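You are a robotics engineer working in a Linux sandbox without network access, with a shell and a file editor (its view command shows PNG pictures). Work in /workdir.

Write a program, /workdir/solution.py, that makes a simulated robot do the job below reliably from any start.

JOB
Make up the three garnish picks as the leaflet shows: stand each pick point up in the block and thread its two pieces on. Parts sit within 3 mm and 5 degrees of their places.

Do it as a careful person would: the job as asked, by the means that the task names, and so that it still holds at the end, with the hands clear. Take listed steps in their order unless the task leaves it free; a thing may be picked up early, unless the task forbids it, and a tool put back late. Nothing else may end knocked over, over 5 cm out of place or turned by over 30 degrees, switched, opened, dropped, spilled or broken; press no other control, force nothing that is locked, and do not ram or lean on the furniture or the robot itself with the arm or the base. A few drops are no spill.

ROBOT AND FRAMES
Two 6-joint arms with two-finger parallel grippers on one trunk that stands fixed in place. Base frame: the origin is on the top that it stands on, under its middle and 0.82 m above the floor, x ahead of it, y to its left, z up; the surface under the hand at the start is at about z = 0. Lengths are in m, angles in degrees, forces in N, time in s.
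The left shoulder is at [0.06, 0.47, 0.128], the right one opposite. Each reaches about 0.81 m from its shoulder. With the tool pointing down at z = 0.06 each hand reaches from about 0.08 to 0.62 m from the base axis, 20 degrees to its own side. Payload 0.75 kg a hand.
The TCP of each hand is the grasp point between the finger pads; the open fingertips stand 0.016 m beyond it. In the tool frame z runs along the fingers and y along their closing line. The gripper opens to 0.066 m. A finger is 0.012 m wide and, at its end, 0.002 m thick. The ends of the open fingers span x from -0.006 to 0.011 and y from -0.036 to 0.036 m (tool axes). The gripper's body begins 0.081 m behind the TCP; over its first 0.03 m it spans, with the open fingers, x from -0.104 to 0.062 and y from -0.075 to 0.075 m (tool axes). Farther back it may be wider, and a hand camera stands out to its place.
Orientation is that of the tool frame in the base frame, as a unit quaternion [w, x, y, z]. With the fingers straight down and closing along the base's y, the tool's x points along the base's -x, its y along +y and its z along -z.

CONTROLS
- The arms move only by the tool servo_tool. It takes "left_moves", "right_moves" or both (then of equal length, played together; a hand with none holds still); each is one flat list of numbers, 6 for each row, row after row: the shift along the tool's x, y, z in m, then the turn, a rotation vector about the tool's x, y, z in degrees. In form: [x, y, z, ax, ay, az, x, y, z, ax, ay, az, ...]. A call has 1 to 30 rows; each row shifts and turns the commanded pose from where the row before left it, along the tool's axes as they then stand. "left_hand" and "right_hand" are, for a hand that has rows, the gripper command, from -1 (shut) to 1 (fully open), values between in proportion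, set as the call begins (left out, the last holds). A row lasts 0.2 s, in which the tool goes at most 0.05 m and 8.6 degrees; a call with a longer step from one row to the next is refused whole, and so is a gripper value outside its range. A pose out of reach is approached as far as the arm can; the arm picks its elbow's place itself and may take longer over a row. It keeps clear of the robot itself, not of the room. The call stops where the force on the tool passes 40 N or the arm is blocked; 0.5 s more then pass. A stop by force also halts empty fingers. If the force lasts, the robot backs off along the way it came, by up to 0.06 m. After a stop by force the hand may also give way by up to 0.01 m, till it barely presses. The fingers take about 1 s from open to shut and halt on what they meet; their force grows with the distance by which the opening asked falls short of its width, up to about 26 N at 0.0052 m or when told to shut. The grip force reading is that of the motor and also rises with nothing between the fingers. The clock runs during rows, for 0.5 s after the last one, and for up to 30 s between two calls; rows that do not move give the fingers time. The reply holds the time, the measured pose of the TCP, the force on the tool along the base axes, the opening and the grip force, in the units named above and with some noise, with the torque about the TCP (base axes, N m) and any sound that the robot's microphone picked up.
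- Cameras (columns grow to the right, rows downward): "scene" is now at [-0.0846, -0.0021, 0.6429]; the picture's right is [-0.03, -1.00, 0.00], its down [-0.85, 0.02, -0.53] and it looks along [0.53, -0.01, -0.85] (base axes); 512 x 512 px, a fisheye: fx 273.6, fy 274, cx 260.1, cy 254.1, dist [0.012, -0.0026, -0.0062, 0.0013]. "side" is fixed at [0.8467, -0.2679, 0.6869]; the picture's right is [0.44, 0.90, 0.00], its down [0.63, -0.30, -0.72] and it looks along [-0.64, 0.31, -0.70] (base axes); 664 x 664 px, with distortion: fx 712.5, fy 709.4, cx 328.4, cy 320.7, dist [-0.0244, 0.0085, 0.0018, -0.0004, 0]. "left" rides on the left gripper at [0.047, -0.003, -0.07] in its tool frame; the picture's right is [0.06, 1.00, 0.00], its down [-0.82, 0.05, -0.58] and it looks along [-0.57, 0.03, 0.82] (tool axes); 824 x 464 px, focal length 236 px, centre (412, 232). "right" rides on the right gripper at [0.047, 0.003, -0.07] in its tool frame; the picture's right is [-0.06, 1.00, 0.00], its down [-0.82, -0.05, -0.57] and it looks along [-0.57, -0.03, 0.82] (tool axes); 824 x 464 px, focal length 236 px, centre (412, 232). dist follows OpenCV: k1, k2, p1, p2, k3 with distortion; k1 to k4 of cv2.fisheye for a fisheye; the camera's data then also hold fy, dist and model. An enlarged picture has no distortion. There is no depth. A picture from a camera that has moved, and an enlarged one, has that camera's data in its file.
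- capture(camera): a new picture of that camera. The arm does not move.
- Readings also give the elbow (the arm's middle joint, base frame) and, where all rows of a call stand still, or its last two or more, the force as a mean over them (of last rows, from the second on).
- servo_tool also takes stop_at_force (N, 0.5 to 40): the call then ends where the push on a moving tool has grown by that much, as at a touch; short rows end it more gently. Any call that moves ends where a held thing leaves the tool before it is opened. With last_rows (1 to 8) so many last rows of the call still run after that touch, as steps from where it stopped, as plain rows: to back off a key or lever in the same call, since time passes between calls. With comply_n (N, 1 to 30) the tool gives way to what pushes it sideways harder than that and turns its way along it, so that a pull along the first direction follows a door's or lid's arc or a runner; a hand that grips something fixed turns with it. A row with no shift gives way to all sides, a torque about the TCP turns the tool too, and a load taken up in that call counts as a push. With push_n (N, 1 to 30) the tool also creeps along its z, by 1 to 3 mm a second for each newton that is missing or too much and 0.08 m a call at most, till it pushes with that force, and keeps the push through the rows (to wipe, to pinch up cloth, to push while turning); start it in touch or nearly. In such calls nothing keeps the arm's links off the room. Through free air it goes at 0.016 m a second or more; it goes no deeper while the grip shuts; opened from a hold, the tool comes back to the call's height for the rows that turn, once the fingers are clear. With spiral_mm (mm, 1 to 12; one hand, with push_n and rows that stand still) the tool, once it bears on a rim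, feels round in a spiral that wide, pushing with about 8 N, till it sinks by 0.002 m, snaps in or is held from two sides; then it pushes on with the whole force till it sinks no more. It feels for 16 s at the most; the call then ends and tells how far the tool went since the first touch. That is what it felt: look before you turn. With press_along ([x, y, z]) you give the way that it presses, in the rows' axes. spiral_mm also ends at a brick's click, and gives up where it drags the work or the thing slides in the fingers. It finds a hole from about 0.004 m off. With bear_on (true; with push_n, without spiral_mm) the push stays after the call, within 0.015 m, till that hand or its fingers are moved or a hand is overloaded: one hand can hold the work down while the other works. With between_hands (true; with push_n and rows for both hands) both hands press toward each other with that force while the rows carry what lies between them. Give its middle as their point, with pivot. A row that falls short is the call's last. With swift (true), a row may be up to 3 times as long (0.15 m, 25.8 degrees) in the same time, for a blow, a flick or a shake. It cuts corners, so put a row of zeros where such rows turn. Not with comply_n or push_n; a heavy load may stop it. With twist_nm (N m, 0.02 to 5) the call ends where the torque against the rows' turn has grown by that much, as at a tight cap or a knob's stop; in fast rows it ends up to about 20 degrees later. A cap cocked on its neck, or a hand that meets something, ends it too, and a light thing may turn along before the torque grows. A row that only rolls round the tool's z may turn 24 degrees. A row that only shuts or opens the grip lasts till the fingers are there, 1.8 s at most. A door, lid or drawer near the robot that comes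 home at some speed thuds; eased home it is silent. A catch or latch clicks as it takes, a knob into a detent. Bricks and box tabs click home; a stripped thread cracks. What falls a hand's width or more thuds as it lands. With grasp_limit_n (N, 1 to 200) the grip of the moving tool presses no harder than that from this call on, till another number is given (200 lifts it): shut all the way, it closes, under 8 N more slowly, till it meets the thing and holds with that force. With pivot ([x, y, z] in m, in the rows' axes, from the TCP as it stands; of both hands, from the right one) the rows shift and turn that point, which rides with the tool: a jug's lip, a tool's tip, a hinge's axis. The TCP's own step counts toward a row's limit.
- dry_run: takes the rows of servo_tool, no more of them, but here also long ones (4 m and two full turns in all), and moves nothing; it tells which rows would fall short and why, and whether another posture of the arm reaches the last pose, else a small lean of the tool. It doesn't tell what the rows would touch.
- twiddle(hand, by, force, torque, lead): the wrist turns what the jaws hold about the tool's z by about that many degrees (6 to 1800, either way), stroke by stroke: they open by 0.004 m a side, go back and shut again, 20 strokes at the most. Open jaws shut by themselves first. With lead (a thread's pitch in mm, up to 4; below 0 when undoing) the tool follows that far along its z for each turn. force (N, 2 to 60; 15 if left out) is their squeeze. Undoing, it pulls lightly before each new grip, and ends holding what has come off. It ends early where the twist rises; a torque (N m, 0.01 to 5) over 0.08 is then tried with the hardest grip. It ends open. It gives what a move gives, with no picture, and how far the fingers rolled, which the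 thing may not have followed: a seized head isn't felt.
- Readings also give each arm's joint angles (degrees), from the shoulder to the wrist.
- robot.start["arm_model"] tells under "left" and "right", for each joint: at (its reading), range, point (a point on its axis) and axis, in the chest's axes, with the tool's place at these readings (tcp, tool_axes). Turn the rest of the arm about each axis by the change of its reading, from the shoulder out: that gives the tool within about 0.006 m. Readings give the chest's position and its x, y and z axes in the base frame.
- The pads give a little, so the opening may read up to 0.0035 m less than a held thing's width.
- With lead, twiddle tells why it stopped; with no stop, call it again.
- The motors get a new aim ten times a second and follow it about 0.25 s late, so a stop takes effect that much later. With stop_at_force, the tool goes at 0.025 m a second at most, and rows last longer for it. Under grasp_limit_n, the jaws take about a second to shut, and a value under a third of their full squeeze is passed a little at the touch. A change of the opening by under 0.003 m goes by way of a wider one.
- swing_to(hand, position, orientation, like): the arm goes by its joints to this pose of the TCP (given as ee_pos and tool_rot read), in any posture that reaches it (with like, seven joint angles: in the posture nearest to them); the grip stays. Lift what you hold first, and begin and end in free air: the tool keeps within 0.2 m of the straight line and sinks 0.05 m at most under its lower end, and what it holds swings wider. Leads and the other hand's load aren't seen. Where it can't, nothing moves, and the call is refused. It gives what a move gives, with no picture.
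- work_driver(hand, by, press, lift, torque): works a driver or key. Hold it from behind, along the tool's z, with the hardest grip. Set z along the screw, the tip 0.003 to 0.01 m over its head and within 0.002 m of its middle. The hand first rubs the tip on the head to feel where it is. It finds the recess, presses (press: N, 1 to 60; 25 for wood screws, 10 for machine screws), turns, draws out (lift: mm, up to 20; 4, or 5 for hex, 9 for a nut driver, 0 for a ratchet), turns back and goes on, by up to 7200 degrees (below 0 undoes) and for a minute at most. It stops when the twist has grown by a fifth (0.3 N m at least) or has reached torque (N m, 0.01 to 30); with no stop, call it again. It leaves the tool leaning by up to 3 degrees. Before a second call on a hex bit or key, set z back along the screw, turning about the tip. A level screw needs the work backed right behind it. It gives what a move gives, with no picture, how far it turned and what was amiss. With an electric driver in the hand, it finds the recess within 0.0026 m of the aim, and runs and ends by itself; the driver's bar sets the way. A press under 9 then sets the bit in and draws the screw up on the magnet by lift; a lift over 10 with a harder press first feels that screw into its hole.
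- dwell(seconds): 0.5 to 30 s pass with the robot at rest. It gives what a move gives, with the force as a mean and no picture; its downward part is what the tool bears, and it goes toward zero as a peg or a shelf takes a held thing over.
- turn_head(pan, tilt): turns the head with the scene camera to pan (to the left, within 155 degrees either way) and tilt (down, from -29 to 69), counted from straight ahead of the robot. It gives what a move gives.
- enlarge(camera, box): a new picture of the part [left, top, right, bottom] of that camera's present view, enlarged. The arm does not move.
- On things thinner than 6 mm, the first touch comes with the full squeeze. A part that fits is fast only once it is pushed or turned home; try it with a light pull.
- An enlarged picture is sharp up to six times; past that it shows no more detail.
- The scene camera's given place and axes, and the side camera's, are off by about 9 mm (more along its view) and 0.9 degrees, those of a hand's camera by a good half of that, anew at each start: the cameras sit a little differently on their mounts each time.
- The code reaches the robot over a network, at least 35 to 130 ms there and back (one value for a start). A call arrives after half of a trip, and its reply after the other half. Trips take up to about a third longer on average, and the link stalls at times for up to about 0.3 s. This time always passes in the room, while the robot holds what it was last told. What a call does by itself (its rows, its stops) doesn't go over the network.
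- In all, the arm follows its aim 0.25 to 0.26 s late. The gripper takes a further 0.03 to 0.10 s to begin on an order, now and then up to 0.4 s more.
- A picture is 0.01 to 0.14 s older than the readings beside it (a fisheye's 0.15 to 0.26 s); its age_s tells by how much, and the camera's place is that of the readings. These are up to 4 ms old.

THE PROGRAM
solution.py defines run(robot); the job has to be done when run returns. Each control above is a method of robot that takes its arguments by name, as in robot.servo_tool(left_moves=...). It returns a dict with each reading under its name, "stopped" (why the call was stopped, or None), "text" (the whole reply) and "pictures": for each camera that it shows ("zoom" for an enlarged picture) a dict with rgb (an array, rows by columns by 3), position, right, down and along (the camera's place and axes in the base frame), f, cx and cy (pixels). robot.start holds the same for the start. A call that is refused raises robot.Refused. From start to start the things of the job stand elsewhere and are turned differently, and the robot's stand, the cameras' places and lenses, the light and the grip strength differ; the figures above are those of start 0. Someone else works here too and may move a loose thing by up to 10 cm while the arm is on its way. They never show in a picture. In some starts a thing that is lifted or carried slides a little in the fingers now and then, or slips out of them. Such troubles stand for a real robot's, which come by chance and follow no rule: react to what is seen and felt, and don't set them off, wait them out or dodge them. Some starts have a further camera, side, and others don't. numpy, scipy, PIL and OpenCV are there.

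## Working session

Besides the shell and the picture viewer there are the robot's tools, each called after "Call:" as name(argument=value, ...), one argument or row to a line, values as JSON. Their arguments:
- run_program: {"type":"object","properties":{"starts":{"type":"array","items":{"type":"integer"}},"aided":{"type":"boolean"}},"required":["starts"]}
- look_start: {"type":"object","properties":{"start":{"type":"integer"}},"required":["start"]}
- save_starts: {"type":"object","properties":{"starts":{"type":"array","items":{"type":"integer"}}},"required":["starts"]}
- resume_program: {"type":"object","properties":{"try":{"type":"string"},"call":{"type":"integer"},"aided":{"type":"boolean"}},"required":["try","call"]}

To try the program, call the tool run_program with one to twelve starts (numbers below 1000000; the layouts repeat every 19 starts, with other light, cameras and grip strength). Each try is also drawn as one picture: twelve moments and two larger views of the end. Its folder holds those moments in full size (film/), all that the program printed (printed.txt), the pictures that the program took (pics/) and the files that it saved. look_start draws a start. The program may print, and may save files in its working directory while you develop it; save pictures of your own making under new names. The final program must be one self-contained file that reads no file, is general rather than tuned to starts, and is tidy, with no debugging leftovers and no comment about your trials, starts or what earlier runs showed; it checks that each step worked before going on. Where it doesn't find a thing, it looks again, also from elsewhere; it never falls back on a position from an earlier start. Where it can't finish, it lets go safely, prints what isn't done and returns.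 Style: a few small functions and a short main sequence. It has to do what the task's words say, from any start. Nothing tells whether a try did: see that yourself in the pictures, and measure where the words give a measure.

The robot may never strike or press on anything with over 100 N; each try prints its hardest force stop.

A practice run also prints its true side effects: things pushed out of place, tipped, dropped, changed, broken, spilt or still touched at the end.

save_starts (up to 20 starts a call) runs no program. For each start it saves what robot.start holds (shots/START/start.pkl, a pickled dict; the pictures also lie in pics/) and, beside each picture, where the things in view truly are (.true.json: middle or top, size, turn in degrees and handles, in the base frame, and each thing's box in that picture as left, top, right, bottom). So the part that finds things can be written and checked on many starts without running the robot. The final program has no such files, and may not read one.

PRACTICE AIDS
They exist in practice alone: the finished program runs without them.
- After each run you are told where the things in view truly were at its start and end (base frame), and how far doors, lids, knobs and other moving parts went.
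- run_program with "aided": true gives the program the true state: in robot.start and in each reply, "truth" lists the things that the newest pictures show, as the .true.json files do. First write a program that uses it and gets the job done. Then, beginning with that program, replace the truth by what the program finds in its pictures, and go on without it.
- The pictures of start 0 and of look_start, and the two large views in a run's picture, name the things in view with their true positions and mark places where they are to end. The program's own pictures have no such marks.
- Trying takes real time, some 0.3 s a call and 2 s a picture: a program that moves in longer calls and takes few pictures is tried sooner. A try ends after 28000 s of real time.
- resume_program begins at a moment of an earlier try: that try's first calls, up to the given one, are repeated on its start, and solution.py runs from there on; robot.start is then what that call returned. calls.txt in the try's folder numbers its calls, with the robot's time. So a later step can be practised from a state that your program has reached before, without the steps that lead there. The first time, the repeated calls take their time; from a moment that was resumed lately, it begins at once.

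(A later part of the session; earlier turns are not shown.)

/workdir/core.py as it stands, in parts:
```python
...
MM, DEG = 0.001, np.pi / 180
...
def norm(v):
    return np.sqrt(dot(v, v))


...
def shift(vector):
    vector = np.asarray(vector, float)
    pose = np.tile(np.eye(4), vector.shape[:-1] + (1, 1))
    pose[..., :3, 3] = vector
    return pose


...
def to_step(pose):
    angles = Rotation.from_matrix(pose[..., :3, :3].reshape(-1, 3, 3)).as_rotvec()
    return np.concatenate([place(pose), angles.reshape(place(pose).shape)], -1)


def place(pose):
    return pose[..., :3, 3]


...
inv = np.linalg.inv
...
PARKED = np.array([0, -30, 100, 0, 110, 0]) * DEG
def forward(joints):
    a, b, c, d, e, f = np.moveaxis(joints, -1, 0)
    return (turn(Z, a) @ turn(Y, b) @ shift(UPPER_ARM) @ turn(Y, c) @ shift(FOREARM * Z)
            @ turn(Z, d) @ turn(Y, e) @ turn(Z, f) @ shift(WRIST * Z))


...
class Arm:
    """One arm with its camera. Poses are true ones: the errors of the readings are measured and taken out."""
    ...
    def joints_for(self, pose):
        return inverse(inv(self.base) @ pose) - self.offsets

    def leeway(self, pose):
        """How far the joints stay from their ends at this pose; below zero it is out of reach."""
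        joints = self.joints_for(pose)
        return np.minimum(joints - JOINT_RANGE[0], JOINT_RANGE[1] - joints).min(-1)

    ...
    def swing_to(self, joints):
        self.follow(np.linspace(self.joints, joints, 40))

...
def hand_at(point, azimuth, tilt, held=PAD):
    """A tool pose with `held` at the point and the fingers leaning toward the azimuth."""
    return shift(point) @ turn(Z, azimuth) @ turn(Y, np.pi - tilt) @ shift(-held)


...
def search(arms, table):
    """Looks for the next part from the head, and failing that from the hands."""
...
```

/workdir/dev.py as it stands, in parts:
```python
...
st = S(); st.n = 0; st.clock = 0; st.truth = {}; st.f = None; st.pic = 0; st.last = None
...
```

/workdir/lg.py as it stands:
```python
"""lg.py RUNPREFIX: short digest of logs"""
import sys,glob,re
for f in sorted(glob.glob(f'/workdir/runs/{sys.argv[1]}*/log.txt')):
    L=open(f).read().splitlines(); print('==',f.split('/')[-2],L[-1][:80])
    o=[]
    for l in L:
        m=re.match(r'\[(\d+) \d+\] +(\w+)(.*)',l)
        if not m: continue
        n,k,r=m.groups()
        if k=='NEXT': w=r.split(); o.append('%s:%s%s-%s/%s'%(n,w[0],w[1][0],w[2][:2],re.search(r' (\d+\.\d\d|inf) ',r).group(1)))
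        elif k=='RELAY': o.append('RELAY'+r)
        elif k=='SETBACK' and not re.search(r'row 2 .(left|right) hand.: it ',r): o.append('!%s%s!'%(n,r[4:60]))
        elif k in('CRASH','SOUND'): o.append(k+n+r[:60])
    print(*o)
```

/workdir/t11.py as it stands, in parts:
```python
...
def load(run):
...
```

Call:
run_program(
  starts=[0,1,4,12,21,6],
  aided=true,
)

```text
start 0: the program ran to its end; ended at 827 s after 402 calls; force stops 0; side effects: none; picture: runs/019_start0/film.png
truly, at the start (base frame, m): pick block middle [0.31, 0.02, 0.028], turned -90.0 degrees; bamboo pick middle [0.287, 0.166, 0.016], turned -90.0 degrees; green olive middle [0.181, 0.0, 0.013], turned -146.0 degrees; black olive middle [0.167, -0.18, 0.012], turned 93.0 degrees; bamboo pick middle [0.287, 0.208, 0.016], turned -90.0 degrees; pitted cherry middle [0.316, -0.279, 0.01], turned 8.0 degrees; pitted cherry middle [0.153, 0.059, 0.01], turned 21.0 degrees; bamboo pick middle [0.287, 0.25, 0.016], turned -90.0 degrees; pearl onion middle [0.218, -0.187, 0.02], turned 152.0 degrees; green olive middle [0.165, 0.155, 0.009], turned -41.0 degrees; teal garnish board middle [0.29, 0.02, 0.005], turned -90.0 degrees; garnish leaflet middle [0.65, -0.08, 0.133], turned -97.0 degrees; top tool unit drawer middle [0.18, -0.022, -0.128], slid to 0.0 (shut 0.0, open 0.475)
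truly, at the end (base frame, m): pick block middle [0.31, 0.02, 0.028], turned -90.0 degrees; bamboo pick middle [0.318, 0.09, 0.083], turned -90.0 degrees; green olive middle [0.318, 0.089, 0.07], turned 28.0 degrees; black olive middle [0.317, 0.089, 0.095], turned 41.0 degrees; bamboo pick middle [0.318, -0.05, 0.083], turned -89.0 degrees; pitted cherry middle [0.319, 0.019, 0.067], turned 95.0 degrees; pitted cherry middle [0.319, 0.019, 0.087], turned 62.0 degrees; bamboo pick middle [0.318, 0.02, 0.083], turned -89.0 degrees; pearl onion middle [0.319, -0.05, 0.067], turned -90.0 degrees; green olive middle [0.318, -0.051, 0.09], turned 24.0 degrees; tumbler middle [0.245, -0.49, 0.046], turned -90.0 degrees; shot glass middle [0.235, 0.63, 0.03], turned -90.0 degrees; coaster middle [0.26, -0.61, 0.003], turned -90.0 degrees; shot glass middle [0.235, 0.71, 0.03], turned -90.0 degrees; coaster middle [0.25, -0.74, 0.003], turned -70.0 degrees; soda button middle [0.065, -0.74, 0.041], slid to -0.0 (shut 0.0, open 0.004)
truly, parts that move: top tool unit drawer slides from 0 (shut) to 475 (open) mm: 0 at the start, 0 to 0 on the way, 0 at the end; soda button slides from 0 (shut) to 4 (open) mm: -0 at the start, -0 to -0 on the way, -0 at the end
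Martini: done
Manhattan: done
Gibson: done

start 1: the program ran to its end; ended at 940 s after 445 calls; force stops 0; side effects: none; picture: runs/019_start1/film.png
truly, at the start (base frame, m): pick block middle [0.155, 0.141, 0.023], turned 94.0 degrees; bamboo pick middle [0.294, 0.179, 0.016], turned -91.0 degrees; green olive middle [0.326, -0.081, 0.023], turned -59.0 degrees; black olive middle [0.311, 0.012, 0.022], turned 75.0 degrees; bamboo pick middle [0.294, 0.221, 0.016], turned -91.0 degrees; pitted cherry middle [0.299, 0.13, 0.02], turned -50.0 degrees; pitted cherry middle [0.317, -0.228, 0.011], turned -22.0 degrees; bamboo pick middle [0.295, 0.263, 0.016], turned -91.0 degrees; pearl onion middle [0.245, 0.059, 0.02], turned 157.0 degrees; green olive middle [0.203, -0.053, 0.023], turned 127.0 degrees; teal garnish board middle [0.294, 0.033, 0.005], turned -91.0 degrees; garnish leaflet middle [0.616, 0.035, 0.133], turned -71.0 degrees; top tool unit drawer middle [0.18, -0.022, -0.128], slid to 0.0 (shut 0.0, open 0.475); shot glass middle [0.235, 0.63, 0.03], turned -90.0 degrees
truly, at the end (base frame, m): pick block middle [0.155, 0.141, 0.023], turned 94.0 degrees; bamboo pick middle [0.139, 0.14, 0.076], turned 94.0 degrees; green olive middle [0.144, 0.071, 0.063], turned 148.0 degrees; black olive middle [0.139, 0.071, 0.088], turned 83.0 degrees; bamboo pick middle [0.142, 0.07, 0.076], turned 94.0 degrees; pitted cherry middle [0.14, 0.14, 0.06], turned 1.0 degrees; pitted cherry middle [0.138, 0.141, 0.08], turned -151.0 degrees; bamboo pick middle [0.133, 0.21, 0.076], turned 94.0 degrees; pearl onion middle [0.134, 0.21, 0.06], turned -144.0 degrees; green olive middle [0.131, 0.21, 0.083], turned 127.0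 degrees; tumbler middle [0.245, -0.49, 0.046], turned -90.0 degrees; shot glass middle [0.235, 0.63, 0.03], turned -90.0 degrees; coaster middle [0.26, -0.61, 0.003], turned -90.0 degrees; shot glass middle [0.235, 0.71, 0.03], turned -90.0 degrees; coaster middle [0.25, -0.74, 0.003], turned -70.0 degrees; soda button middle [0.065, -0.74, 0.041], slid to -0.0 (shut 0.0, open 0.004)
truly, parts that move: top tool unit drawer slides from 0 (shut) to 475 (open) mm: 0 at the start, 0 to 0 on the way, 0 at the end; soda button slides from 0 (shut) to 4 (open) mm: -0 at the start, -0 to -0 on the way, -0 at the end; second tool unit drawer slides from 0 (shut) to 475 (open) mm: 0 at the start, 0 to 0 on the way, 0 at the end
Martini: done
Manhattan: done
Gibson: done

start 4: the program ran to its end; ended at 431 s after 221 calls; force stops 0; side effects: none; picture: runs/019_start4/film.png
truly, at the start (base frame, m): pick block middle [0.175, -0.209, 0.025], turned 178.0 degrees; bamboo pick middle [0.287, 0.016, 0.016], turned -90.0 degrees; green olive middle [0.409, -0.163, 0.009], turned -69.0 degrees; black olive middle [0.269, -0.407, 0.012], turned -117.0 degrees; bamboo pick middle [0.287, 0.058, 0.016], turned -90.0 degrees; pitted cherry middle [0.208, -0.008, 0.02], turned -106.0 degrees; pitted cherry middle [0.311, -0.021, 0.02], turned -59.0 degrees; bamboo pick middle [0.287, 0.1, 0.016], turned -90.0 degrees; pearl onion middle [0.216, -0.396, 0.01], turned 166.0 degrees; green olive middle [0.159, -0.366, 0.013], turned -163.0 degrees; shot glass middle [0.235, 0.48, 0.03], turned -90.0 degrees; shot glass middle [0.235, 0.56, 0.03], turned -90.0 degrees; tumbler middle [0.245, -0.64, 0.046], turned -90.0 degrees; teal garnish board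 middle [0.29, -0.13, 0.005], turned -90.0 degrees
truly, at the end (base frame, m): pick block middle [0.175, -0.209, 0.025], turned 177.0 degrees; bamboo pick middle [0.24, -0.221, 0.084], turned 177.0 degrees; green olive middle [0.409, -0.163, 0.009], turned -69.0 degrees; black olive middle [0.269, -0.407, 0.012], turned -117.0 degrees; bamboo pick middle [0.101, -0.215, 0.075], turned 178.0 degrees; pitted cherry middle [0.208, -0.008, 0.02], turned -106.0 degrees; pitted cherry middle [0.311, -0.021, 0.02], turned -59.0 degrees; bamboo pick middle [0.171, -0.218, 0.08], turned 177.0 degrees; pearl onion middle [0.216, -0.396, 0.01], turned 166.0 degrees; green olive middle [0.159, -0.366, 0.013], turned -163.0 degrees; top tool unit drawer middle [0.18, -0.172, -0.128], slid to 0.0 (shut 0.0, open 0.475); teal garnish board middle [0.29, -0.13, 0.005], turned -90.0 degrees; tumbler middle [0.245, -0.64, 0.046], turned -90.0 degrees; shot glass middle [0.235, 0.48, 0.03], turned -90.0 degrees; shot glass middle [0.235, 0.56, 0.03], turned -90.0 degrees; second tool unit drawer middle [0.18, -0.172, -0.263], slid to 0.0 (shut 0.0, open 0.475)
truly, parts that move: top tool unit drawer slides from 0 (shut) to 475 (open) mm: 0 at the start, 0 to 0 on the way, 0 at the end; second tool unit drawer slides from 0 (shut) to 475 (open) mm: 0 at the start, 0 to 0 on the way, 0 at the end
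Giving up: it found no way there; nothing moved.
Martini: not done, lacks green olive, black olive
Manhattan: not done, lacks cherry, cherry
Gibson: not done, lacks onion, green olive

start 12: the program ran to its end; ended at 955 s after 461 calls; force stops 0; side effects: none; picture: runs/019_start12/film.png
truly, at the start (base frame, m): pick block middle [0.272, -0.282, 0.018], turned -6.0 degrees; bamboo pick middle [0.316, 0.161, 0.016], turned -92.0 degrees; green olive middle [0.246, -0.112, 0.023], turned 163.0 degrees; black olive middle [0.136, -0.108, 0.012], turned -161.0 degrees; bamboo pick middle [0.318, 0.203, 0.016], turned -92.0 degrees; pitted cherry middle [0.147, 0.154, 0.01], turned -90.0 degrees; pitted cherry middle [0.267, 0.108, 0.02], turned 46.0 degrees; bamboo pick middle [0.32, 0.245, 0.016], turned -92.0 degrees; pearl onion middle [0.262, -0.063, 0.02], turned 98.0 degrees; green olive middle [0.151, -0.032, 0.013], turned -95.0 degrees; teal garnish board middle [0.313, 0.013, 0.005], turned -92.0 degrees; garnish leaflet middle [0.602, -0.075, 0.133], turned -100.0 degrees; top tool unit drawer middle [0.18, -0.022, -0.128], slid to 0.0 (shut 0.0, open 0.475); tumbler middle [0.245, -0.49, 0.046], turned -90.0 degrees
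truly, at the end (base frame, m): pick block middle [0.272, -0.282, 0.018], turned -5.0 degrees; bamboo pick middle [0.343, -0.281, 0.073], turned -6.0 degrees; green olive middle [0.343, -0.281, 0.08], turned 10.0 degrees; black olive middle [0.202, -0.268, 0.085], turned 11.0 degrees; bamboo pick middle [0.273, -0.274, 0.073], turned -5.0 degrees; pitted cherry middle [0.273, -0.274, 0.077], turned 119.0 degrees; pitted cherry middle [0.272, -0.275, 0.057], turned -108.0 degrees; bamboo pick middle [0.203, -0.268, 0.073], turned 174.0 degrees; pearl onion middle [0.343, -0.281, 0.057], turned -47.0 degrees; green olive middle [0.202, -0.268, 0.06], turned 98.0 degrees; tumbler middle [0.245, -0.49, 0.046], turned -90.0 degrees; shot glass middle [0.235, 0.63, 0.03], turned -90.0 degrees; coaster middle [0.26, -0.61, 0.003], turned -90.0 degrees; shot glass middle [0.235, 0.71, 0.03], turned -90.0 degrees; coaster middle [0.25, -0.74, 0.003], turned -70.0 degrees; soda button middle [0.065, -0.74, 0.041], slid to -0.0 (shut 0.0, open 0.004)
truly, parts that move: top tool unit drawer slides from 0 (shut) to 475 (open) mm: 0 at the start, 0 to 0 on the way, 0 at the end; soda button slides from 0 (shut) to 4 (open) mm: -0 at the start, -0 to -0 on the way, -0 at the end; second tool unit drawer slides from 0 (shut) to 475 (open) mm: 0 at the start, 0 to 0 on the way, 0 at the end; third tool unit drawer slides from 0 (shut) to 475 (open) mm: 0 at the start, 0 to 0 on the way, 0 at the end
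Martini: done
Manhattan: done
Gibson: done

start 21: the program ran to its end; ended at 802 s after 363 calls; force stops 0; side effects: none; picture: runs/019_start21/film.png
truly, at the start (base frame, m): pick block middle [0.317, 0.029, 0.028], turned -89.0 degrees; bamboo pick middle [0.292, 0.174, 0.016], turned -89.0 degrees; green olive middle [0.22, -0.032, 0.023], turned 20.0 degrees; black olive middle [0.22, -0.169, 0.022], turned -69.0 degrees; bamboo pick middle [0.291, 0.216, 0.016], turned -89.0 degrees; pitted cherry middle [0.148, -0.139, 0.01], turned -15.0 degrees; pitted cherry middle [0.226, 0.114, 0.02], turned 60.0 degrees; bamboo pick middle [0.29, 0.258, 0.016], turned -89.0 degrees; pearl onion middle [0.31, -0.258, 0.01], turned -145.0 degrees; green olive middle [0.148, 0.009, 0.013], turned 91.0 degrees; teal garnish board middle [0.297, 0.028, 0.005], turned -89.0 degrees; garnish leaflet middle [0.613, 0.048, 0.133], turned -108.0 degrees; tumbler middle [0.245, -0.49, 0.046], turned -90.0 degrees; top tool unit drawer middle [0.18, -0.022, -0.128], slid to 0.0 (shut 0.0, open 0.475)
truly, at the end (base frame, m): pick block middle [0.318, 0.029, 0.028], turned -89.0 degrees; bamboo pick middle [0.324, 0.099, 0.083], turned 180.0 degrees; green olive middle [0.22, -0.032, 0.023], turned 20.0 degrees; black olive middle [0.22, -0.169, 0.022], turned -69.0 degrees; bamboo pick middle [0.158, 0.141, 0.006], turned -30.0 degrees; pitted cherry middle [0.148, -0.139, 0.01], turned -15.0 degrees; pitted cherry middle [0.226, 0.114, 0.02], turned 60.0 degrees; bamboo pick middle [0.418, 0.062, 0.006], turned 0.0 degrees; pearl onion middle [0.31, -0.258, 0.01], turned -145.0 degrees; green olive middle [0.148, 0.009, 0.013], turned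 91.0 degrees; tumbler middle [0.245, -0.49, 0.046], turned -90.0 degrees; shot glass middle [0.235, 0.63, 0.03], turned -90.0 degrees; coaster middle [0.26, -0.61, 0.003], turned -90.0 degrees; shot glass middle [0.235, 0.71, 0.03], turned -90.0 degrees; coaster middle [0.25, -0.74, 0.003], turned -70.0 degrees; soda button middle [0.065, -0.74, 0.041], slid to -0.0 (shut 0.0, open 0.004)
truly, parts that move: top tool unit drawer slides from 0 (shut) to 475 (open) mm: 0 at the start, 0 to 0 on the way, 0 at the end; soda button slides from 0 (shut) to 4 (open) mm: -0 at the start, -0 to -0 on the way, -0 at the end; second tool unit drawer slides from 0 (shut) to 475 (open) mm: 0 at the start, 0 to 0 on the way, 0 at the end
Giving up: the block is not in its place.
Martini: not done, lacks green olive, black olive
Manhattan: not done, lacks pick, cherry, cherry
Gibson: not done, lacks pick, onion, green olive

start 6: the program ran to its end; ended at 970 s after 468 calls; force stops 0; side effects: none; picture: runs/019_start6/film.png
truly, at the start (base frame, m): pick block middle [0.229, 0.061, 0.027], turned 8.0 degrees; bamboo pick middle [0.278, 0.172, 0.016], turned -89.0 degrees; green olive middle [0.215, -0.046, 0.023], turned -65.0 degrees; black olive middle [0.167, -0.156, 0.009], turned 91.0 degrees; bamboo pick middle [0.277, 0.214, 0.016], turned -89.0 degrees; pitted cherry middle [0.133, -0.097, 0.011], turned -55.0 degrees; pitted cherry middle [0.402, 0.018, 0.01], turned 91.0 degrees; bamboo pick middle [0.277, 0.256, 0.016], turned -89.0 degrees; pearl onion middle [0.314, -0.252, 0.01], turned 92.0 degrees; green olive middle [0.236, -0.113, 0.023], turned -47.0 degrees; teal garnish board middle [0.283, 0.026, 0.005], turned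 -89.0 degrees; garnish leaflet middle [0.615, -0.029, 0.133], turned -75.0 degrees; top tool unit drawer middle [0.18, -0.022, -0.128], slid to 0.0 (shut 0.0, open 0.475); tumbler middle [0.245, -0.49, 0.046], turned -90.0 degrees
truly, at the end (base frame, m): pick block middle [0.229, 0.06, 0.027], turned 8.0 degrees; bamboo pick middle [0.227, 0.068, 0.082], turned 99.0 degrees; green olive middle [0.158, 0.059, 0.068], turned -23.0 degrees; black olive middle [0.157, 0.058, 0.093], turned 97.0 degrees; bamboo pick middle [0.297, 0.078, 0.083], turned -172.0 degrees; pitted cherry middle [0.227, 0.069, 0.066], turned 88.0 degrees; pitted cherry middle [0.227, 0.069, 0.086], turned -120.0 degrees; bamboo pick middle [0.158, 0.058, 0.081], turned 98.0 degrees; pearl onion middle [0.296, 0.08, 0.067], turned 143.0 degrees; green olive middle [0.295, 0.079, 0.09], turned 8.0 degrees; tumbler middle [0.245, -0.49, 0.046], turned -90.0 degrees; shot glass middle [0.235, 0.63, 0.03], turned -90.0 degrees; coaster middle [0.26, -0.61, 0.003], turned -90.0 degrees; shot glass middle [0.235, 0.71, 0.03], turned -90.0 degrees; coaster middle [0.25, -0.74, 0.003], turned -70.0 degrees; soda button middle [0.065, -0.74, 0.041], slid to -0.0 (shut 0.0, open 0.004)
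truly, parts that move: top tool unit drawer slides from 0 (shut) to 475 (open) mm: 0 at the start, 0 to 0 on the way, 0 at the end; soda button slides from 0 (shut) to 4 (open) mm: -0 at the start, -0 to -0 on the way, -0 at the end; second tool unit drawer slides from 0 (shut) to 475 (open) mm: 0 at the start, 0 to 0 on the way, 0 at the end
Martini: done
Manhattan: done
Gibson: done
```

```bash
cd /workdir; python lg.py 019 | cut -c1-1100; sort -k2 -n mon.txt | tail -1; sort -k4 -n mon.txt | tail -1
```

```text
== 019_start0 [402 827] END cpu 67 MB 214
97:0l-pi/0.25 !110 block is not where it should be! 129:1l-pi/0.11 161:2l-pi/0.11 191:0l-gr/0.04 229:1r-ch/0.08 265:2r-on/0.11 301:0r-bl/0.04 335:1r-ch/0.08 372:2l-gr/0.25 !388 block is not where it should be!
== 019_start1 [445 940] END cpu 70 MB 216
94:0l-pi/0.07 !108 block is not where it should be! 126:1l-pi/0.07 !143 block is not where it should be! 161:2l-pi/0.07 193:0l-gr/0.01 231:1l-ch/0.06 262:2l-on/0.06 293:0l-bl/0.00 328:2l-gr/0.00 362:1r-ch/0.17 !374 cherry cannot be placed as it is held! 393:1l-ch/0.05 !404 left arm was stopped: stopped in row 12 (left hand): th! 420:1l-ch/0.05
== 019_start12 [461 955] END cpu 85 MB 215
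93:0l-pi/0.47 131:1l-pi/23.61 RELAY left 0.03 164:1r-pi/0.14 196:2l-pi/50.24 RELAY left 0.03 224:2r-pi/0.15 !242 block is not where it should be! 259:0r-gr/0.02 293:1r-ch/0.11 331:2r-on/0.11 363:2r-gr/0.02 398:0r-bl/0.03 433:1r-ch/0.14
== 019_start21 [363 802] END cpu 74 MB 215
94:1l-pi/0.24 !112 block is not where it should be! !113 block is not where it should be! !113 block is not in its place! 129:0l-pi/0.10 161:1l-pi/0.10 !175 block is not where it should be! !176 block is not where it should be! !176 block is not in its place! 192:1l-pi/0.10 !207 block is not where it should be! !208 block is not where it should be! !208 block is not in its place! 227:1l-pi/0.10 !241 block is not where it should be! !242 block is not where it should be! !242 block is not in its place! 259:1l-pi/0.11 !274 block is not where it should be! !275 block is not where it should be! !275 block is not in its place! 292:1l-pi/0.11 !311 pick did not go into its socket! !326 left hand does not come to its place! 338:1l-pi/0.12 !354 block is not where it should be! !355 block is not where it should be! !355 block is not in its place!
== 019_start4 [220 431] END cpu 44 MB 219
!81 block is not to be seen! 95:0l-pi/0.29 !112 block is not where it should be! 132:1l-pi/0.18 165:2l-pi/0.21 202:0r-gr/0.05 !220 right hand does not come to its place!
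== 019_start6 [468 970] END cpu 80 MB 215
94:0l-pi/0.10 124:1l-pi/0.11 153:2l-pi/0.18 188:0l-gr/0.00 224:1l-ch/0.06 !228 cherry lies otherwise than it seemed! 238:1r-ch/0.10 !242 cherry lies otherwise than it seemed! 252:1r-ch/0.02 !255 cherry lies otherwise than it seemed! 265:1r-ch/0.06 !280 block is not where it should be! 301:2r-on/0.17 333:2l-gr/0.01 368:1l-ch/0.23 !387 block is not where it should be! 409:0r-bl/0.23 !424 block is not where it should be! !425 block is not where it should be! !425 block is not in its place! 441:0r-bl/0.03
16:12:53 1208 2776 0.90
16:09:53 1195 2789 1.60
```

View /workdir/runs/019_start0/film.png

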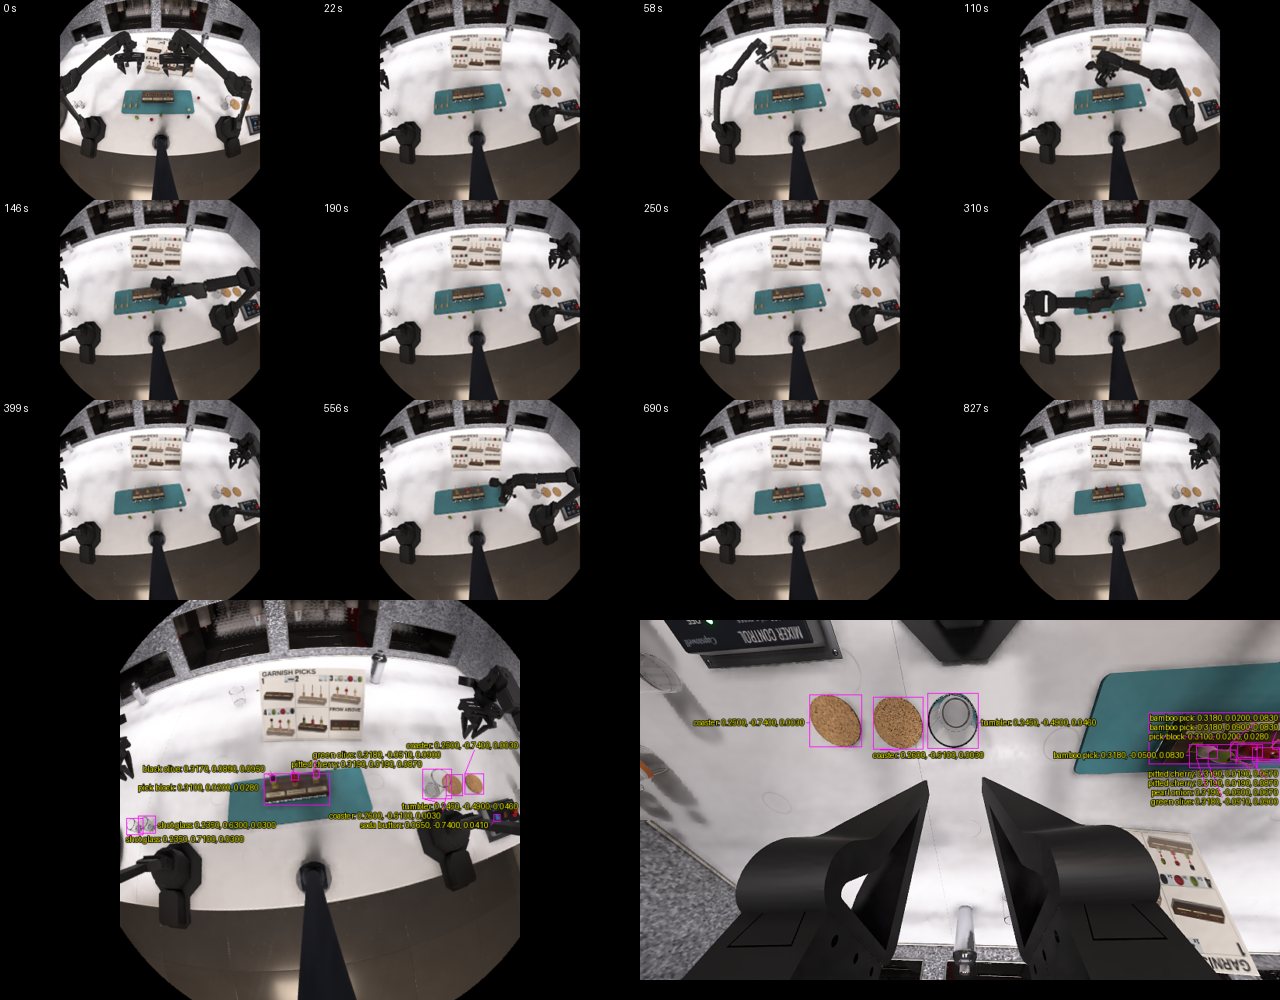

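```bash
cd /workdir && cat > seg.sh <<'E'
#!/bin/bash
# seg.sh RUN from to [width]
awk -v a=$2 -v b=$3 '{n=substr($1,2)+0; if(n>=a&&n<=b)print}' /workdir/runs/$1/log.txt | sed 's/  */ /g; s/\[ /[/g' | cut -c1-${4:-150}
E
chmod +x seg.sh; ./seg.sh 019_start4 202 230; echo; ./seg.sh 019_start1 362 376;  ./seg.sh 019_start1 393 410 260; echo; ./seg.sh 019_start6 224 270 | grep -v seek
```

```text
[202 395] NEXT 0 right green olive 0.05 [0.16 -0.37 0.01] 20
[203 402] open 40.0 -> 39.9
[206 409] fit#67 sight<fetch green olive 0.65 [0.19 -1.12 -1.61 -0.11 0.38 -10.77]
[207 411] open 30.4 -> 30.1
[208 412] glide [2.78 -0.47 14.2 ] [2.24 0.04 0.27]
[220 431] SETBACK the right hand does not come to its place
[220 431] END cpu 44 MB 219

[362 754] NEXT 1 right cherry 0.17 [0.32 -0.23 0.01] 10
[363 760] open 40.0 -> 40.1
[366 768] fit#118 sight<fetch cherry 0.68 [0.68 0.15 -0.14 -3.65 3.61 0.09]
[367 770] open 32.0 -> 32.0
[368 773] glide [-0.39 1.5 -0.76] [0.3 -0.07 0.01]
[368 773] settle [-0.39 1.5 -0.76] [0.3 -0.07 0.01]
[369 776] glide [-0.93 0.44 -2.02] [0.17 -0.01 -0.3 ]
[371 780] settle [-0.22 -0.14 -0.89] [-0.04 -0.09 0.2 ]
[372 782] open 0.0 -> 20.5
[373 786] glide [-1.6 1.07 -0.07] [0.41 0.2 -0.09]
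[374 786] fit#119 sight<in_hand cherry 0.64 [0.38 1.06 0.14 -5.4 0.83 0. ]
[374 786] load [3.55 0.29 8.75] [-0.2 -0. -0.98]
[374 786] SETBACK the cherry cannot be placed as it is held
[376 795] carry tilt 11 [64.93 37.3 63.2 2.34 65.95 4.28]
[393 819] fit#123 sight<seek cherry 0.58 [1.44 -0.05 -2.62 0.45 0.22 2.58]
[393 819] NEXT 1 left cherry 0.05 [0.3 0.04 0.02] 0
[394 825] open 40.0 -> 40.3
[397 833] fit#124 sight<fetch cherry 0.73 [-1.13 -0.79 -0.26 -0.22 0.53 2.63]
[398 836] open 32.0 -> 33.3
[399 839] glide [0.59 0.6 0.95] [0.03 0.03 -0.24]
[399 839] settle [0.59 0.6 0.95] [0.03 0.03 -0.24]
[400 842] glide [0.98 0.43 1.44] [-0.01 -0.23 -0.22]
[402 846] settle [-0.3 0.43 -0.54] [0.22 0.16 0.09]
[403 849] open 0.0 -> 21.0
[404 852] STOPPED servo_tool stopped in row 12 (left hand): the held thing left the tool; the commanded pose is now the measured one
[404 852] SETBACK the left arm was stopped: stopped in row 12 (left hand): the held thing left the tool; the commanded pose is now the measured one
[405 856] carry tilt 1 [-57.57 19.4 91.9 1. 66.57 51.27]
[406 860] glide [1.19 -2.43 8.42] [-0.93 -0.91 -0.34]
[408 864] settle [0.42 0.62 0.52] [-0.06 0.25 0.11]
[409 867] open 32.0 -> 32.1
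[410 870] glide [1.18 -2.42 7.12] [-0.76 -0.75 -0.03]

[224 479] NEXT 1 left cherry 0.06 [0.4 0.01 0.01] 10
[225 486] open 40.0 -> 39.8
[228 494] fit#76 sight<fetch cherry 0.65 [1.44 -0.52 -1.75 -7.81 73.38 9.77]
[228 494] SETBACK the cherry lies otherwise than it seemed
[231 503] CHECKPOINT [2, 1, 1]
[238 503] NEXT 1 right cherry 0.10 [0.13 -0.1 0.01] -20
[239 509] open 40.0 -> 40.2
[242 519] fit#80 sight<fetch cherry 0.47 [-0.38 0.23 0.39 12.51 -53.64 -24.11]
[242 519] SETBACK the cherry lies otherwise than it seemed
[245 531] CHECKPOINT [2, 1, 1]
[252 531] NEXT 1 right cherry 0.02 [0.13 -0.1 0.01] 0
[253 537] open 40.0 -> 40.2
[255 543] fit#84 sight<fetch cherry 0.63 [0.11 -0.44 0.32 81.72 -28.81 -133.59]
[255 543] SETBACK the cherry lies otherwise than it seemed
[258 552] CHECKPOINT [2, 1, 1]
[265 552] NEXT 1 right cherry 0.06 [0.13 -0.1 0.01] -10
[266 558] open 40.0 -> 40.2
[268 565] fit#88 sight<fetch cherry 0.67 [0.42 -0.37 0.41 0.18 -0. 2.39]
[269 567] open 31.9 -> 32.0
[270 570] glide [-1.1 -0.65 -1.86] [0.16 0.14 0.22]
```

```bash
cd /workdir && ./seg.sh 019_start21 292 330;  ./seg.sh 019_start21 172 176; grep -c . runs/019_start4/calls.txt; tail -2 runs/019_start4/calls.txt | cut -c1-400
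```

```text
[292 613] fit#94 sight<seek pick 0.59 [0.04 -0.4 -0.09 -0.4 0.7 0.83]
[292 613] NEXT 1 left pick 0.11 [0.17 0.22 0.01] -40
[293 622] open 40.0 -> 40.1
[296 630] fit#95 sight<fetch pick 0.77 [-0.99 0.64 0.62 0.28 0.45 -0.35]
[297 632] open 22.0 -> 21.8
[298 635] glide [0.59 0.43 -0.22] [-0.01 -0.05 -0.09]
[298 635] settle [0.59 0.43 -0.22] [-0.01 -0.05 -0.09]
[299 638] glide [-0.24 0.63 -0.54] [0.13 -0.11 -0.05]
[300 640] settle [-0.41 0.26 0.46] [0.02 -0.09 -0.2 ]
[301 642] open 0.0 -> 11.1
[302 645] glide [-0.46 0.19 -1.26] [0.09 0.2 0.08]
[303 645] fit#96 sight<in_hand pick 0.86 [0.11 0.78 -0.59 -0.35 0.87 0.1 ]
[303 645] load [19.18 -1.09 29.77] [-0.79 0.01 -0.61]
[305 654] carry tilt 52 [-79.17 22.76 86.2 58.63 68.52 -94.81]
[306 654] fit#97 sight<in_hand pick 0.71 [0.15 0.4 -0.2 0.01 -0.17 0.14]
[306 654] load [19.65 -1.08 29.36] [-0.79 0.01 -0.62]
[307 654] fit#98 sight<confirm block 0.36 [-1.19 2.22 2.87 0.09 0.41 -0.28]
[308 658] glide [-2.24 -1.27 2.6 ] [0.28 0.01 -0.09]
[310 662] settle [-0.22 -0.54 0.12] [0.2 -0.08 0.04]
[311 679] SETBACK the pick did not go into its socket
[312 683] glide [-21.81 -3.79 -9.88] [0.04 -0.07 0.29]
[313 690] carry tilt 38 [-63.42 0.48 135.34 -56.93 36.11 -70.13]
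[314 694] glide [-16.59 -4.63 -4.09] [0.23 0.62 0.27]
[326 717] SETBACK the left hand does not come to its place
[327 719] open 22.0 -> 21.6
[328 722] glide [-13.05 1.01 -9.55] [0.43 -1.21 0.13]
[330 730] CHECKPOINT [1, 0, 0]
[172 367] fit#60 sight<in_hand pick 0.83 [0.32 -0.65 -0.02 -0.3 -0.02 -0.51]
[172 367] load [18.37 -1.04 29.79] [-0.76 0.01 -0.65]
[173 374] carry tilt 49 [-77.98 23.02 84.58 54.93 68.97 -92.15]
[174 374] fit#61 sight<in_hand pick 0.75 [0.45 0.15 -0.06 0.09 0.47 0.06]
[174 374] load [18.36 -1.01 29.8 ] [-0.76 0.01 -0.65]
[175 374] fit#62 sight<confirm block 0.29 [-2.24 -0.67 0.9 0.02 0.2 0.08]
[175 374] SETBACK the block is not where it should be
[176 374] fit#63 sight<confirm block 0.34 [0. -0. -0.03 -0.03 -0.01 0. ]
[176 374] SETBACK the block is not where it should be
[176 374] SETBACK the block is not in its place
220
219 429.6 s servo_tool
220 431.3 s servo_tool
```

```bash
cd /workdir && grep "seek cherry" runs/019_start6/log.txt | head -3 | cut -c1-100; python fv.py 019_start6 -s270 11 12 76 80 84 88 >/dev/null; cp v/m.png v/a.png; python fv.py -f -s540 019_start21 62 63 98 >/dev/null; cp v/m.png v/b.png; python - <<'E'
import cv2,numpy as np
a,b=[cv2.imread(f'/workdir/v/{x}.png') for x in 'ab']; w=max(a.shape[1],b.shape[1])
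cv2.imwrite('/workdir/v/m.png',np.vstack([np.pad(x,((0,0),(0,w-x.shape[1]),(0,0))) for x in (a,b)]))
E
cat > ck.py <<'E'
from fv import *
import dev
def ck(run,n):
    dev.st.robot=None; return pickle.load(open(f'/workdir/runs/{run}/ck_{n}.pkl','rb'))[2]
def lags(run):
    f=open(f'/workdir/runs/{run}/lags.pkl','rb'); o=[]
    while True:
        try: o.append(pickle.load(f))
        except Exception: return o
E
python - <<'E'
from ck import *
for l in lags('019_start4')[-3:]: print(l[0],l[1],l[2][1]/DEG,(l[3]-l[4])/DEG)
print(glob.glob('runs/019_start1/ck_3*'))
E
```

```text
[28 16]   fit#11 sight<seek cherry 0.53 [   0.46   -0.3     0.07   91.54  -25.76 -142.4 ]
[29 16]   fit#12 sight<seek cherry 0.54 [  2.21   0.09  -2.39  -1.55  16.12 -12.28]
195 left [  0. -30. 100.   0. 110.   0.] [ 0.03 -0.51  0.    0.19  0.18 -0.58]
205 right [ 65.6  -21.37 147.01 -14.66  70.73 142.35] [ 1.62 -0.06  0.63 -0.3  -0.16  2.72]
208 right [ 66.66 -18.23 150.   -16.26  64.21 141.45] [ 2.89  1.49  2.79 -1.64 -4.3   3.6 ]
['runs/019_start1/ck_355.pkl', 'runs/019_start1/ck_321.pkl', 'runs/019_start1/ck_385.pkl']
```

View /workdir/v/m.png

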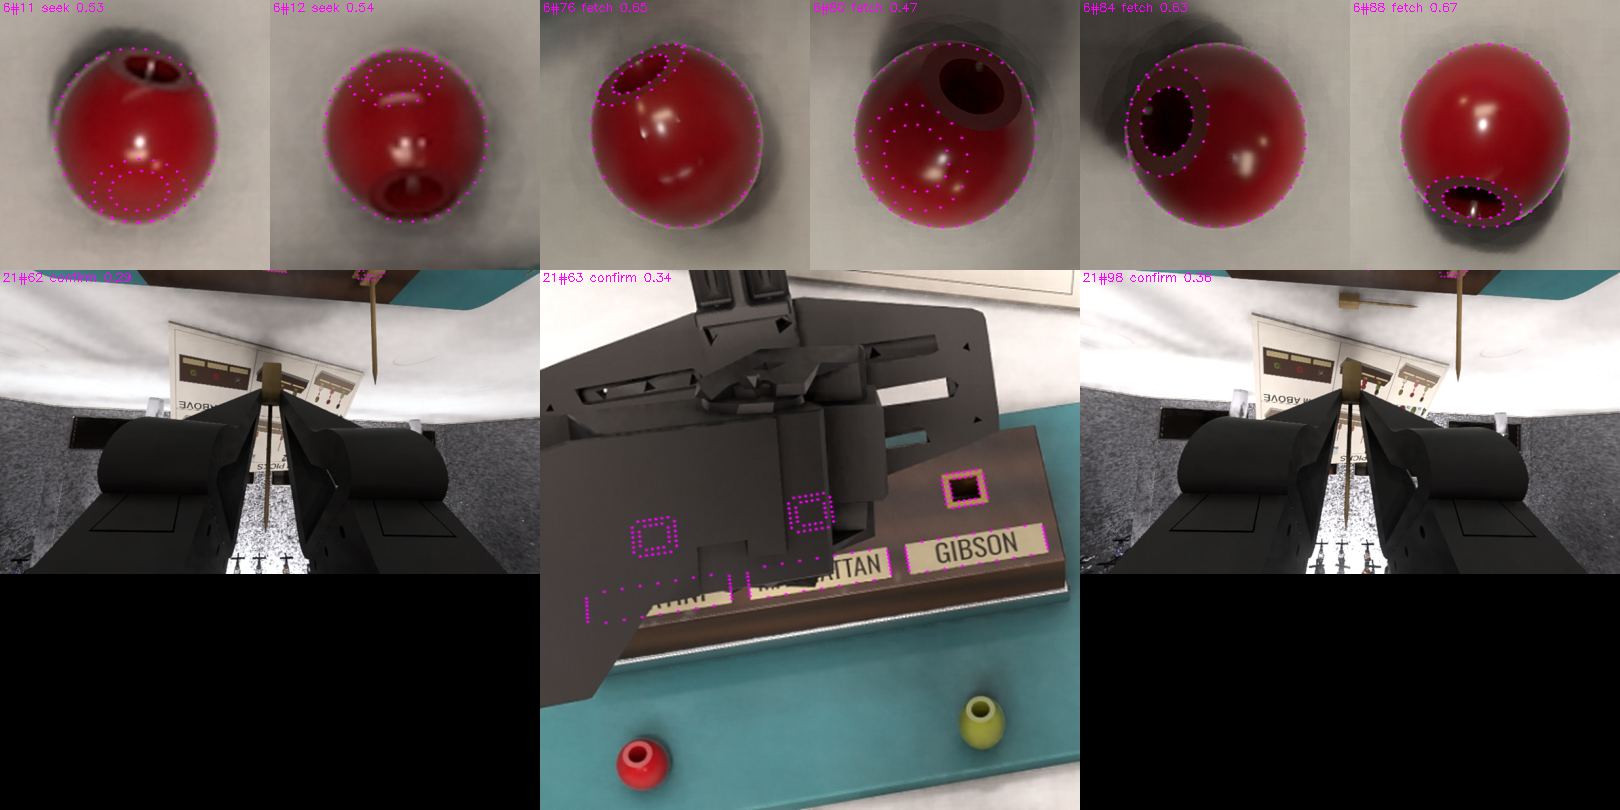

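```bash
cd /workdir && cat > st.py <<'E'
"""st.py RUNPREFIX pattern : share and offsets of fits"""
import sys,glob,re,numpy as np
for f in sorted(glob.glob(f'/workdir/runs/{sys.argv[1]}*/log.txt')):
    o=[]
    for l in open(f):
        if re.search(sys.argv[2],l):
            m=re.search(r'(\d\.\d\d)? \[(.*?)\]',l[8:]); v=np.array(m.group(2).split(),float); k=re.search(r'fit#(\d+)',l)
            o.append((k.group(1)+':' if k and '-n' in sys.argv else '')+(m.group(1) or '')[1:]+'('+(','.join('%.1f'%x for x in v[:3]) if '-v' in sys.argv else '%.1f/%.1f'%(np.linalg.norm(v[:3]),np.linalg.norm(v[3:5])))+')')
    print(f.split('/')[-2][9:],*o)
E
python st.py 019 "confirm block"; python st.py 019 STOOD -v; python st.py 019 "confirm pick"; python st.py 019 "confirm (gre|bla|che|oni)"
```

```text
0 .00(0.0/0.0) .50(0.0/0.1) .55(0.5/0.1) .46(0.6/0.1) .58(0.3/0.1) .66(0.2/0.1) .61(0.2/0.1) .72(0.5/0.0) .57(0.3/0.1) .00(0.0/0.0) .49(0.2/0.0)
1 .27(0.2/0.0) .86(0.1/0.0) .21(3.0/0.3) .80(0.0/0.0) .39(0.6/0.1) .61(0.6/0.3) .72(0.5/0.3) .69(0.6/0.2) .73(0.8/0.0) .51(0.6/0.1) .60(0.8/0.2)
12 .92(0.1/0.0) .64(0.8/0.1) .00(0.0/0.0) .81(0.0/0.0) .57(0.8/0.2) .48(0.5/0.1) .47(0.5/0.2) .51(0.2/0.1) .57(0.5/0.2) .50(0.3/0.2)
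21 .00(0.0/0.0) .23(0.1/0.1) .92(0.1/0.0) .29(2.5/0.2) .34(0.0/0.0) .34(0.0/0.0) .34(0.0/0.0) .19(3.9/0.4) .25(0.1/0.0) .29(3.8/0.4) .25(0.0/0.0) .36(3.8/0.4) .23(3.6/0.4) .31(0.1/0.1)
4 .00(0.0/0.0) .84(0.0/0.0) .57(0.4/0.1) .37(0.4/0.0)
6 .63(0.2/0.1) .48(0.3/1.2) .94(0.2/0.2) .71(0.3/0.2) .33(0.5/0.0) .54(0.1/0.1) .73(0.3/0.1) .64(0.3/0.1) .00(0.0/0.0) .66(0.1/0.0) .00(0.0/0.0) .34(0.1/0.1) .66(0.3/0.1)
0 (-0.3,1.6,0.8) (0.0,2.4,-0.3) (-0.0,1.9,-0.1)
1 (-0.5,0.1,1.8) (-0.6,1.6,1.7) (0.0,-0.8,5.4)
12 (1.3,-1.9,0.6) (0.3,1.9,0.8) (-0.1,2.6,1.3)
21 (-1.5,-1.0,1.4)
4 (-0.1,2.7,0.3) (-0.8,2.9,0.4) (-0.4,3.0,0.6)
6 (-2.1,0.9,2.3) (-2.0,0.6,1.5) (-0.6,-1.9,1.7)
0 .57(0.3/0.5) .82(0.1/0.4) .86(0.4/1.0) .74(0.1/0.5) .34(0.0/0.4) .60(0.0/0.4) .76(0.1/0.5) .31(0.0/0.4) .48(0.2/0.3)
1 .78(0.2/0.7) .79(0.2/0.6) .78(0.2/0.5) .85(0.0/0.3) .38(0.0/0.6) .35(0.0/0.4) .59(0.0/0.5) .30(0.0/0.4) .41(0.0/0.0)
12 .57(0.1/0.3) .69(0.5/1.6) .62(0.9/1.1) .61(0.1/1.2) .66(0.1/0.7) .52(0.0/0.4) .61(0.0/0.6) .59(0.1/1.1) .62(0.1/0.9)
21 .57(0.1/0.2)
4 .83(0.5/0.3) .88(0.4/0.7) .89(0.5/0.7)
6 .63(0.5/0.3) .58(0.0/0.2) .54(0.1/0.3) .47(0.1/0.7) .70(0.1/0.6) .63(0.1/0.7) .56(0.1/0.9) .64(0.1/0.1) .69(0.0/0.4)
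0 .53(1.3/0.1) .52(1.0/0.5) .47(0.5/1.1) .46(1.1/0.5) .51(0.6/0.5) .68(1.8/0.3)
1 .64(2.1/1.2) .53(2.0/0.7) .64(1.6/0.5) .47(2.1/1.0) .57(2.1/0.6) .58(1.4/0.9)
12 .47(1.3/0.6) .40(1.3/0.1) .51(1.1/1.2) .56(1.6/0.5) .44(1.3/0.5) .50(0.9/1.3)
21
4
6 .61(0.4/0.4) .56(1.8/0.6) .61(1.6/0.9) .62(0.5/0.6) .43(1.0/0.4) .49(0.8/0.4)
```

```bash
cd /workdir && cat > solution.py <<'E'
import cv2, numpy as np
def run(robot):
    print(robot.start['text'][:900])
    ims=[robot.capture(camera='left')['pictures']['left']['rgb']]
    try: ims.append(cv2.resize(robot.enlarge(camera='side',box=[200,200,480,480])['pictures']['zoom']['rgb'],(464,464)))
    except Exception as e: print(e)
    cv2.imwrite('/workdir/v/m.png',np.hstack(ims)[...,::-1])
E
```

```text
(no output)
```

Call:
resume_program(
  try="019_start21",
  call=311,
)

```text
start 21: the program ran to its end; ended at 679 s after 2 calls; force stops 0; side effects: gp pick1 is still touched; picture: runs/020_start21/film.png
truly, at the start (base frame, m): pick block middle [0.317, 0.029, 0.028], turned -89.0 degrees; bamboo pick middle [0.292, 0.174, 0.016], turned -89.0 degrees; green olive middle [0.22, -0.032, 0.023], turned 20.0 degrees; black olive middle [0.22, -0.169, 0.022], turned -69.0 degrees; bamboo pick middle [0.291, 0.216, 0.016], turned -89.0 degrees; pitted cherry middle [0.148, -0.139, 0.01], turned -15.0 degrees; pitted cherry middle [0.226, 0.114, 0.02], turned 60.0 degrees; bamboo pick middle [0.29, 0.258, 0.016], turned -89.0 degrees; pearl onion middle [0.31, -0.258, 0.01], turned -145.0 degrees; green olive middle [0.148, 0.009, 0.013], turned 91.0 degrees; teal garnish board middle [0.297, 0.028, 0.005], turned -89.0 degrees; garnish leaflet middle [0.613, 0.048, 0.133], turned -108.0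 degrees; tumbler middle [0.245, -0.49, 0.046], turned -90.0 degrees; top tool unit drawer middle [0.18, -0.022, -0.128], slid to 0.0 (shut 0.0, open 0.475)
truly, at the end (base frame, m): pick block middle [0.318, 0.029, 0.028], turned -89.0 degrees; bamboo pick middle [0.324, 0.099, 0.083], turned 180.0 degrees; green olive middle [0.22, -0.032, 0.023], turned 20.0 degrees; black olive middle [0.22, -0.169, 0.022], turned -69.0 degrees; bamboo pick middle [0.313, 0.024, 0.098], turned -90.0 degrees; pitted cherry middle [0.148, -0.139, 0.01], turned -15.0 degrees; pitted cherry middle [0.226, 0.114, 0.02], turned 60.0 degrees; bamboo pick middle [0.418, 0.062, 0.006], turned 0.0 degrees; pearl onion middle [0.31, -0.258, 0.01], turned -145.0 degrees; green olive middle [0.148, 0.009, 0.013], turned 91.0 degrees; teal garnish board middle [0.298, 0.028, 0.005], turned -89.0 degrees; top tool unit drawer middle [0.18, -0.022, -0.128], slid to 0.0 (shut 0.0, open 0.475); tumbler middle [0.245, -0.49, 0.046], turned -90.0 degrees; garnish leaflet middle [0.613, 0.048, 0.133], turned -108.0 degrees; coaster middle [0.26, -0.61, 0.003], turned -90.0 degrees; second tool unit drawer middle [0.18, -0.022, -0.263], slid to 0.0 (shut 0.0, open 0.475)
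truly, parts that move: top tool unit drawer slides from 0 (shut) to 475 (open) mm: 0 at the start, 0 to 0 on the way, 0 at the end; second tool unit drawer slides from 0 (shut) to 475 (open) mm: 0 at the start, 0 to 0 on the way, 0 at the end
clock: 679.0
left_ee_pos: [0.3008, 0.0103, 0.0881]
left_tool_rot: [0.464, 0.054, 0.884, 0.007]
left_wrist_force: [3.2, -4.8, 5.3]
left_mean force: [-0.62, 0.41, 4.16]
left_ft_torque: [-0.04, -0.13, -0.02]
left_grip_width: 0.0107
left_finger_force: 33.2
left_joint angles: [80.4, 30.2, 0.0, 91.1, -63.8, 63.6, 106.8]
left_elbow: [0.0957, 0.2695, 0.3571]
right_ee_pos: [0.2428, -0.4709, 0.3243]
right_tool_rot: [0.006, 0.003, 1.0, -0.005]
right_wrist_force: [0.3, 0.3, -0.9]
right_mean force: [-0.03, 0.01, 0.05]
right_ft_torque: [-0.04, 0.01, 0.01]
right_grip_width: 0.0657
right_finger_force: 0.0
right_joint angles: [0.3, -30.3, 0.0, 99.4, -0.6, 110.2, 0.4]
right_elbow: [-0.0404, -0.4734, 0.4198]
left joints allow a turn about the tool's z of: [280.0, -60.0]
the left tool went since the first touch: [-0.011, -0.0038, -0.0007]
chest position: [0.0001, -0.0, 0.128]
chest axes: [[1.0, 0.0, 0.0001]
```

View /workdir/v/m.png

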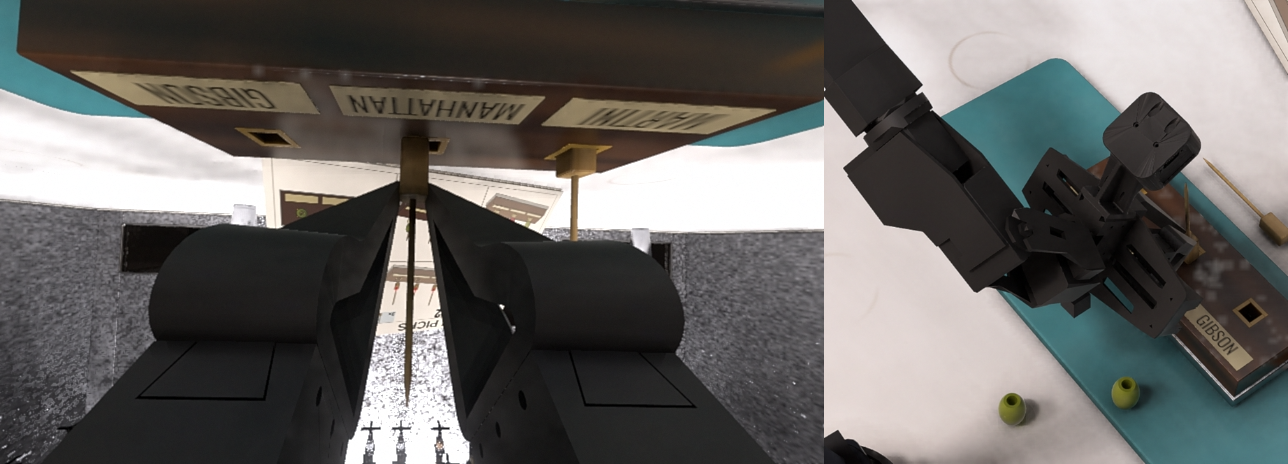

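```bash
cd /workdir && cat > solution.py <<'E'
import sys; sys.path.insert(0,'/workdir')
from core import *
import pickle,os,time
def run(robot):
    s=int(os.getcwd().split('start')[-1]); rng=np.random.default_rng(s)
    arms=[Arm(robot,h) for h in ('left','right')]
    for a in arms: a.swing_to(PARKED)
    out=[]; t0=time.time()
    while time.time()-t0<240:
        a=arms[rng.integers(2)]; k=rng.random()
        c=place(a.shoulder)*[1,1,0] if k<.5 else np.zeros(3)
        r=rng.uniform(.09,.27); h=rng.uniform(-100,100)*DEG
        p=c+[r*np.cos(h),r*np.sin(h),rng.uniform(.01,.2)]
        if k>.9: p=np.array([rng.uniform(.1,.5),rng.uniform(-.4,.4),rng.uniform(0,.2)])
        T=hand_at(p,rng.uniform(0,360)*DEG,rng.uniform(-50,70)*DEG)
        if a.leeway(T)<2*DEG: continue
        q=a.joints_for(T); hi=a.joints_for(shift(.08*Z)@T)
        path=np.vstack([np.linspace(a.aim,hi,10),np.linspace(hi,q,6)[1:]])
        rows=to_step(inv(forward(path[:-1]))@forward(path[1:]))/np.repeat([1,DEG],3)
        try: r=robot.dry_run(**{a.side+'_moves':rows.ravel().tolist()})
        except robot.Refused as e: r={'text':'REFUSED '+str(e)}
        out.append((a.side,path,{k:v for k,v in r.items() if k!='pictures'}))
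    pickle.dump(out,open('dry.pkl','wb')); print(len(out))
E
```

```text
(no output)
```

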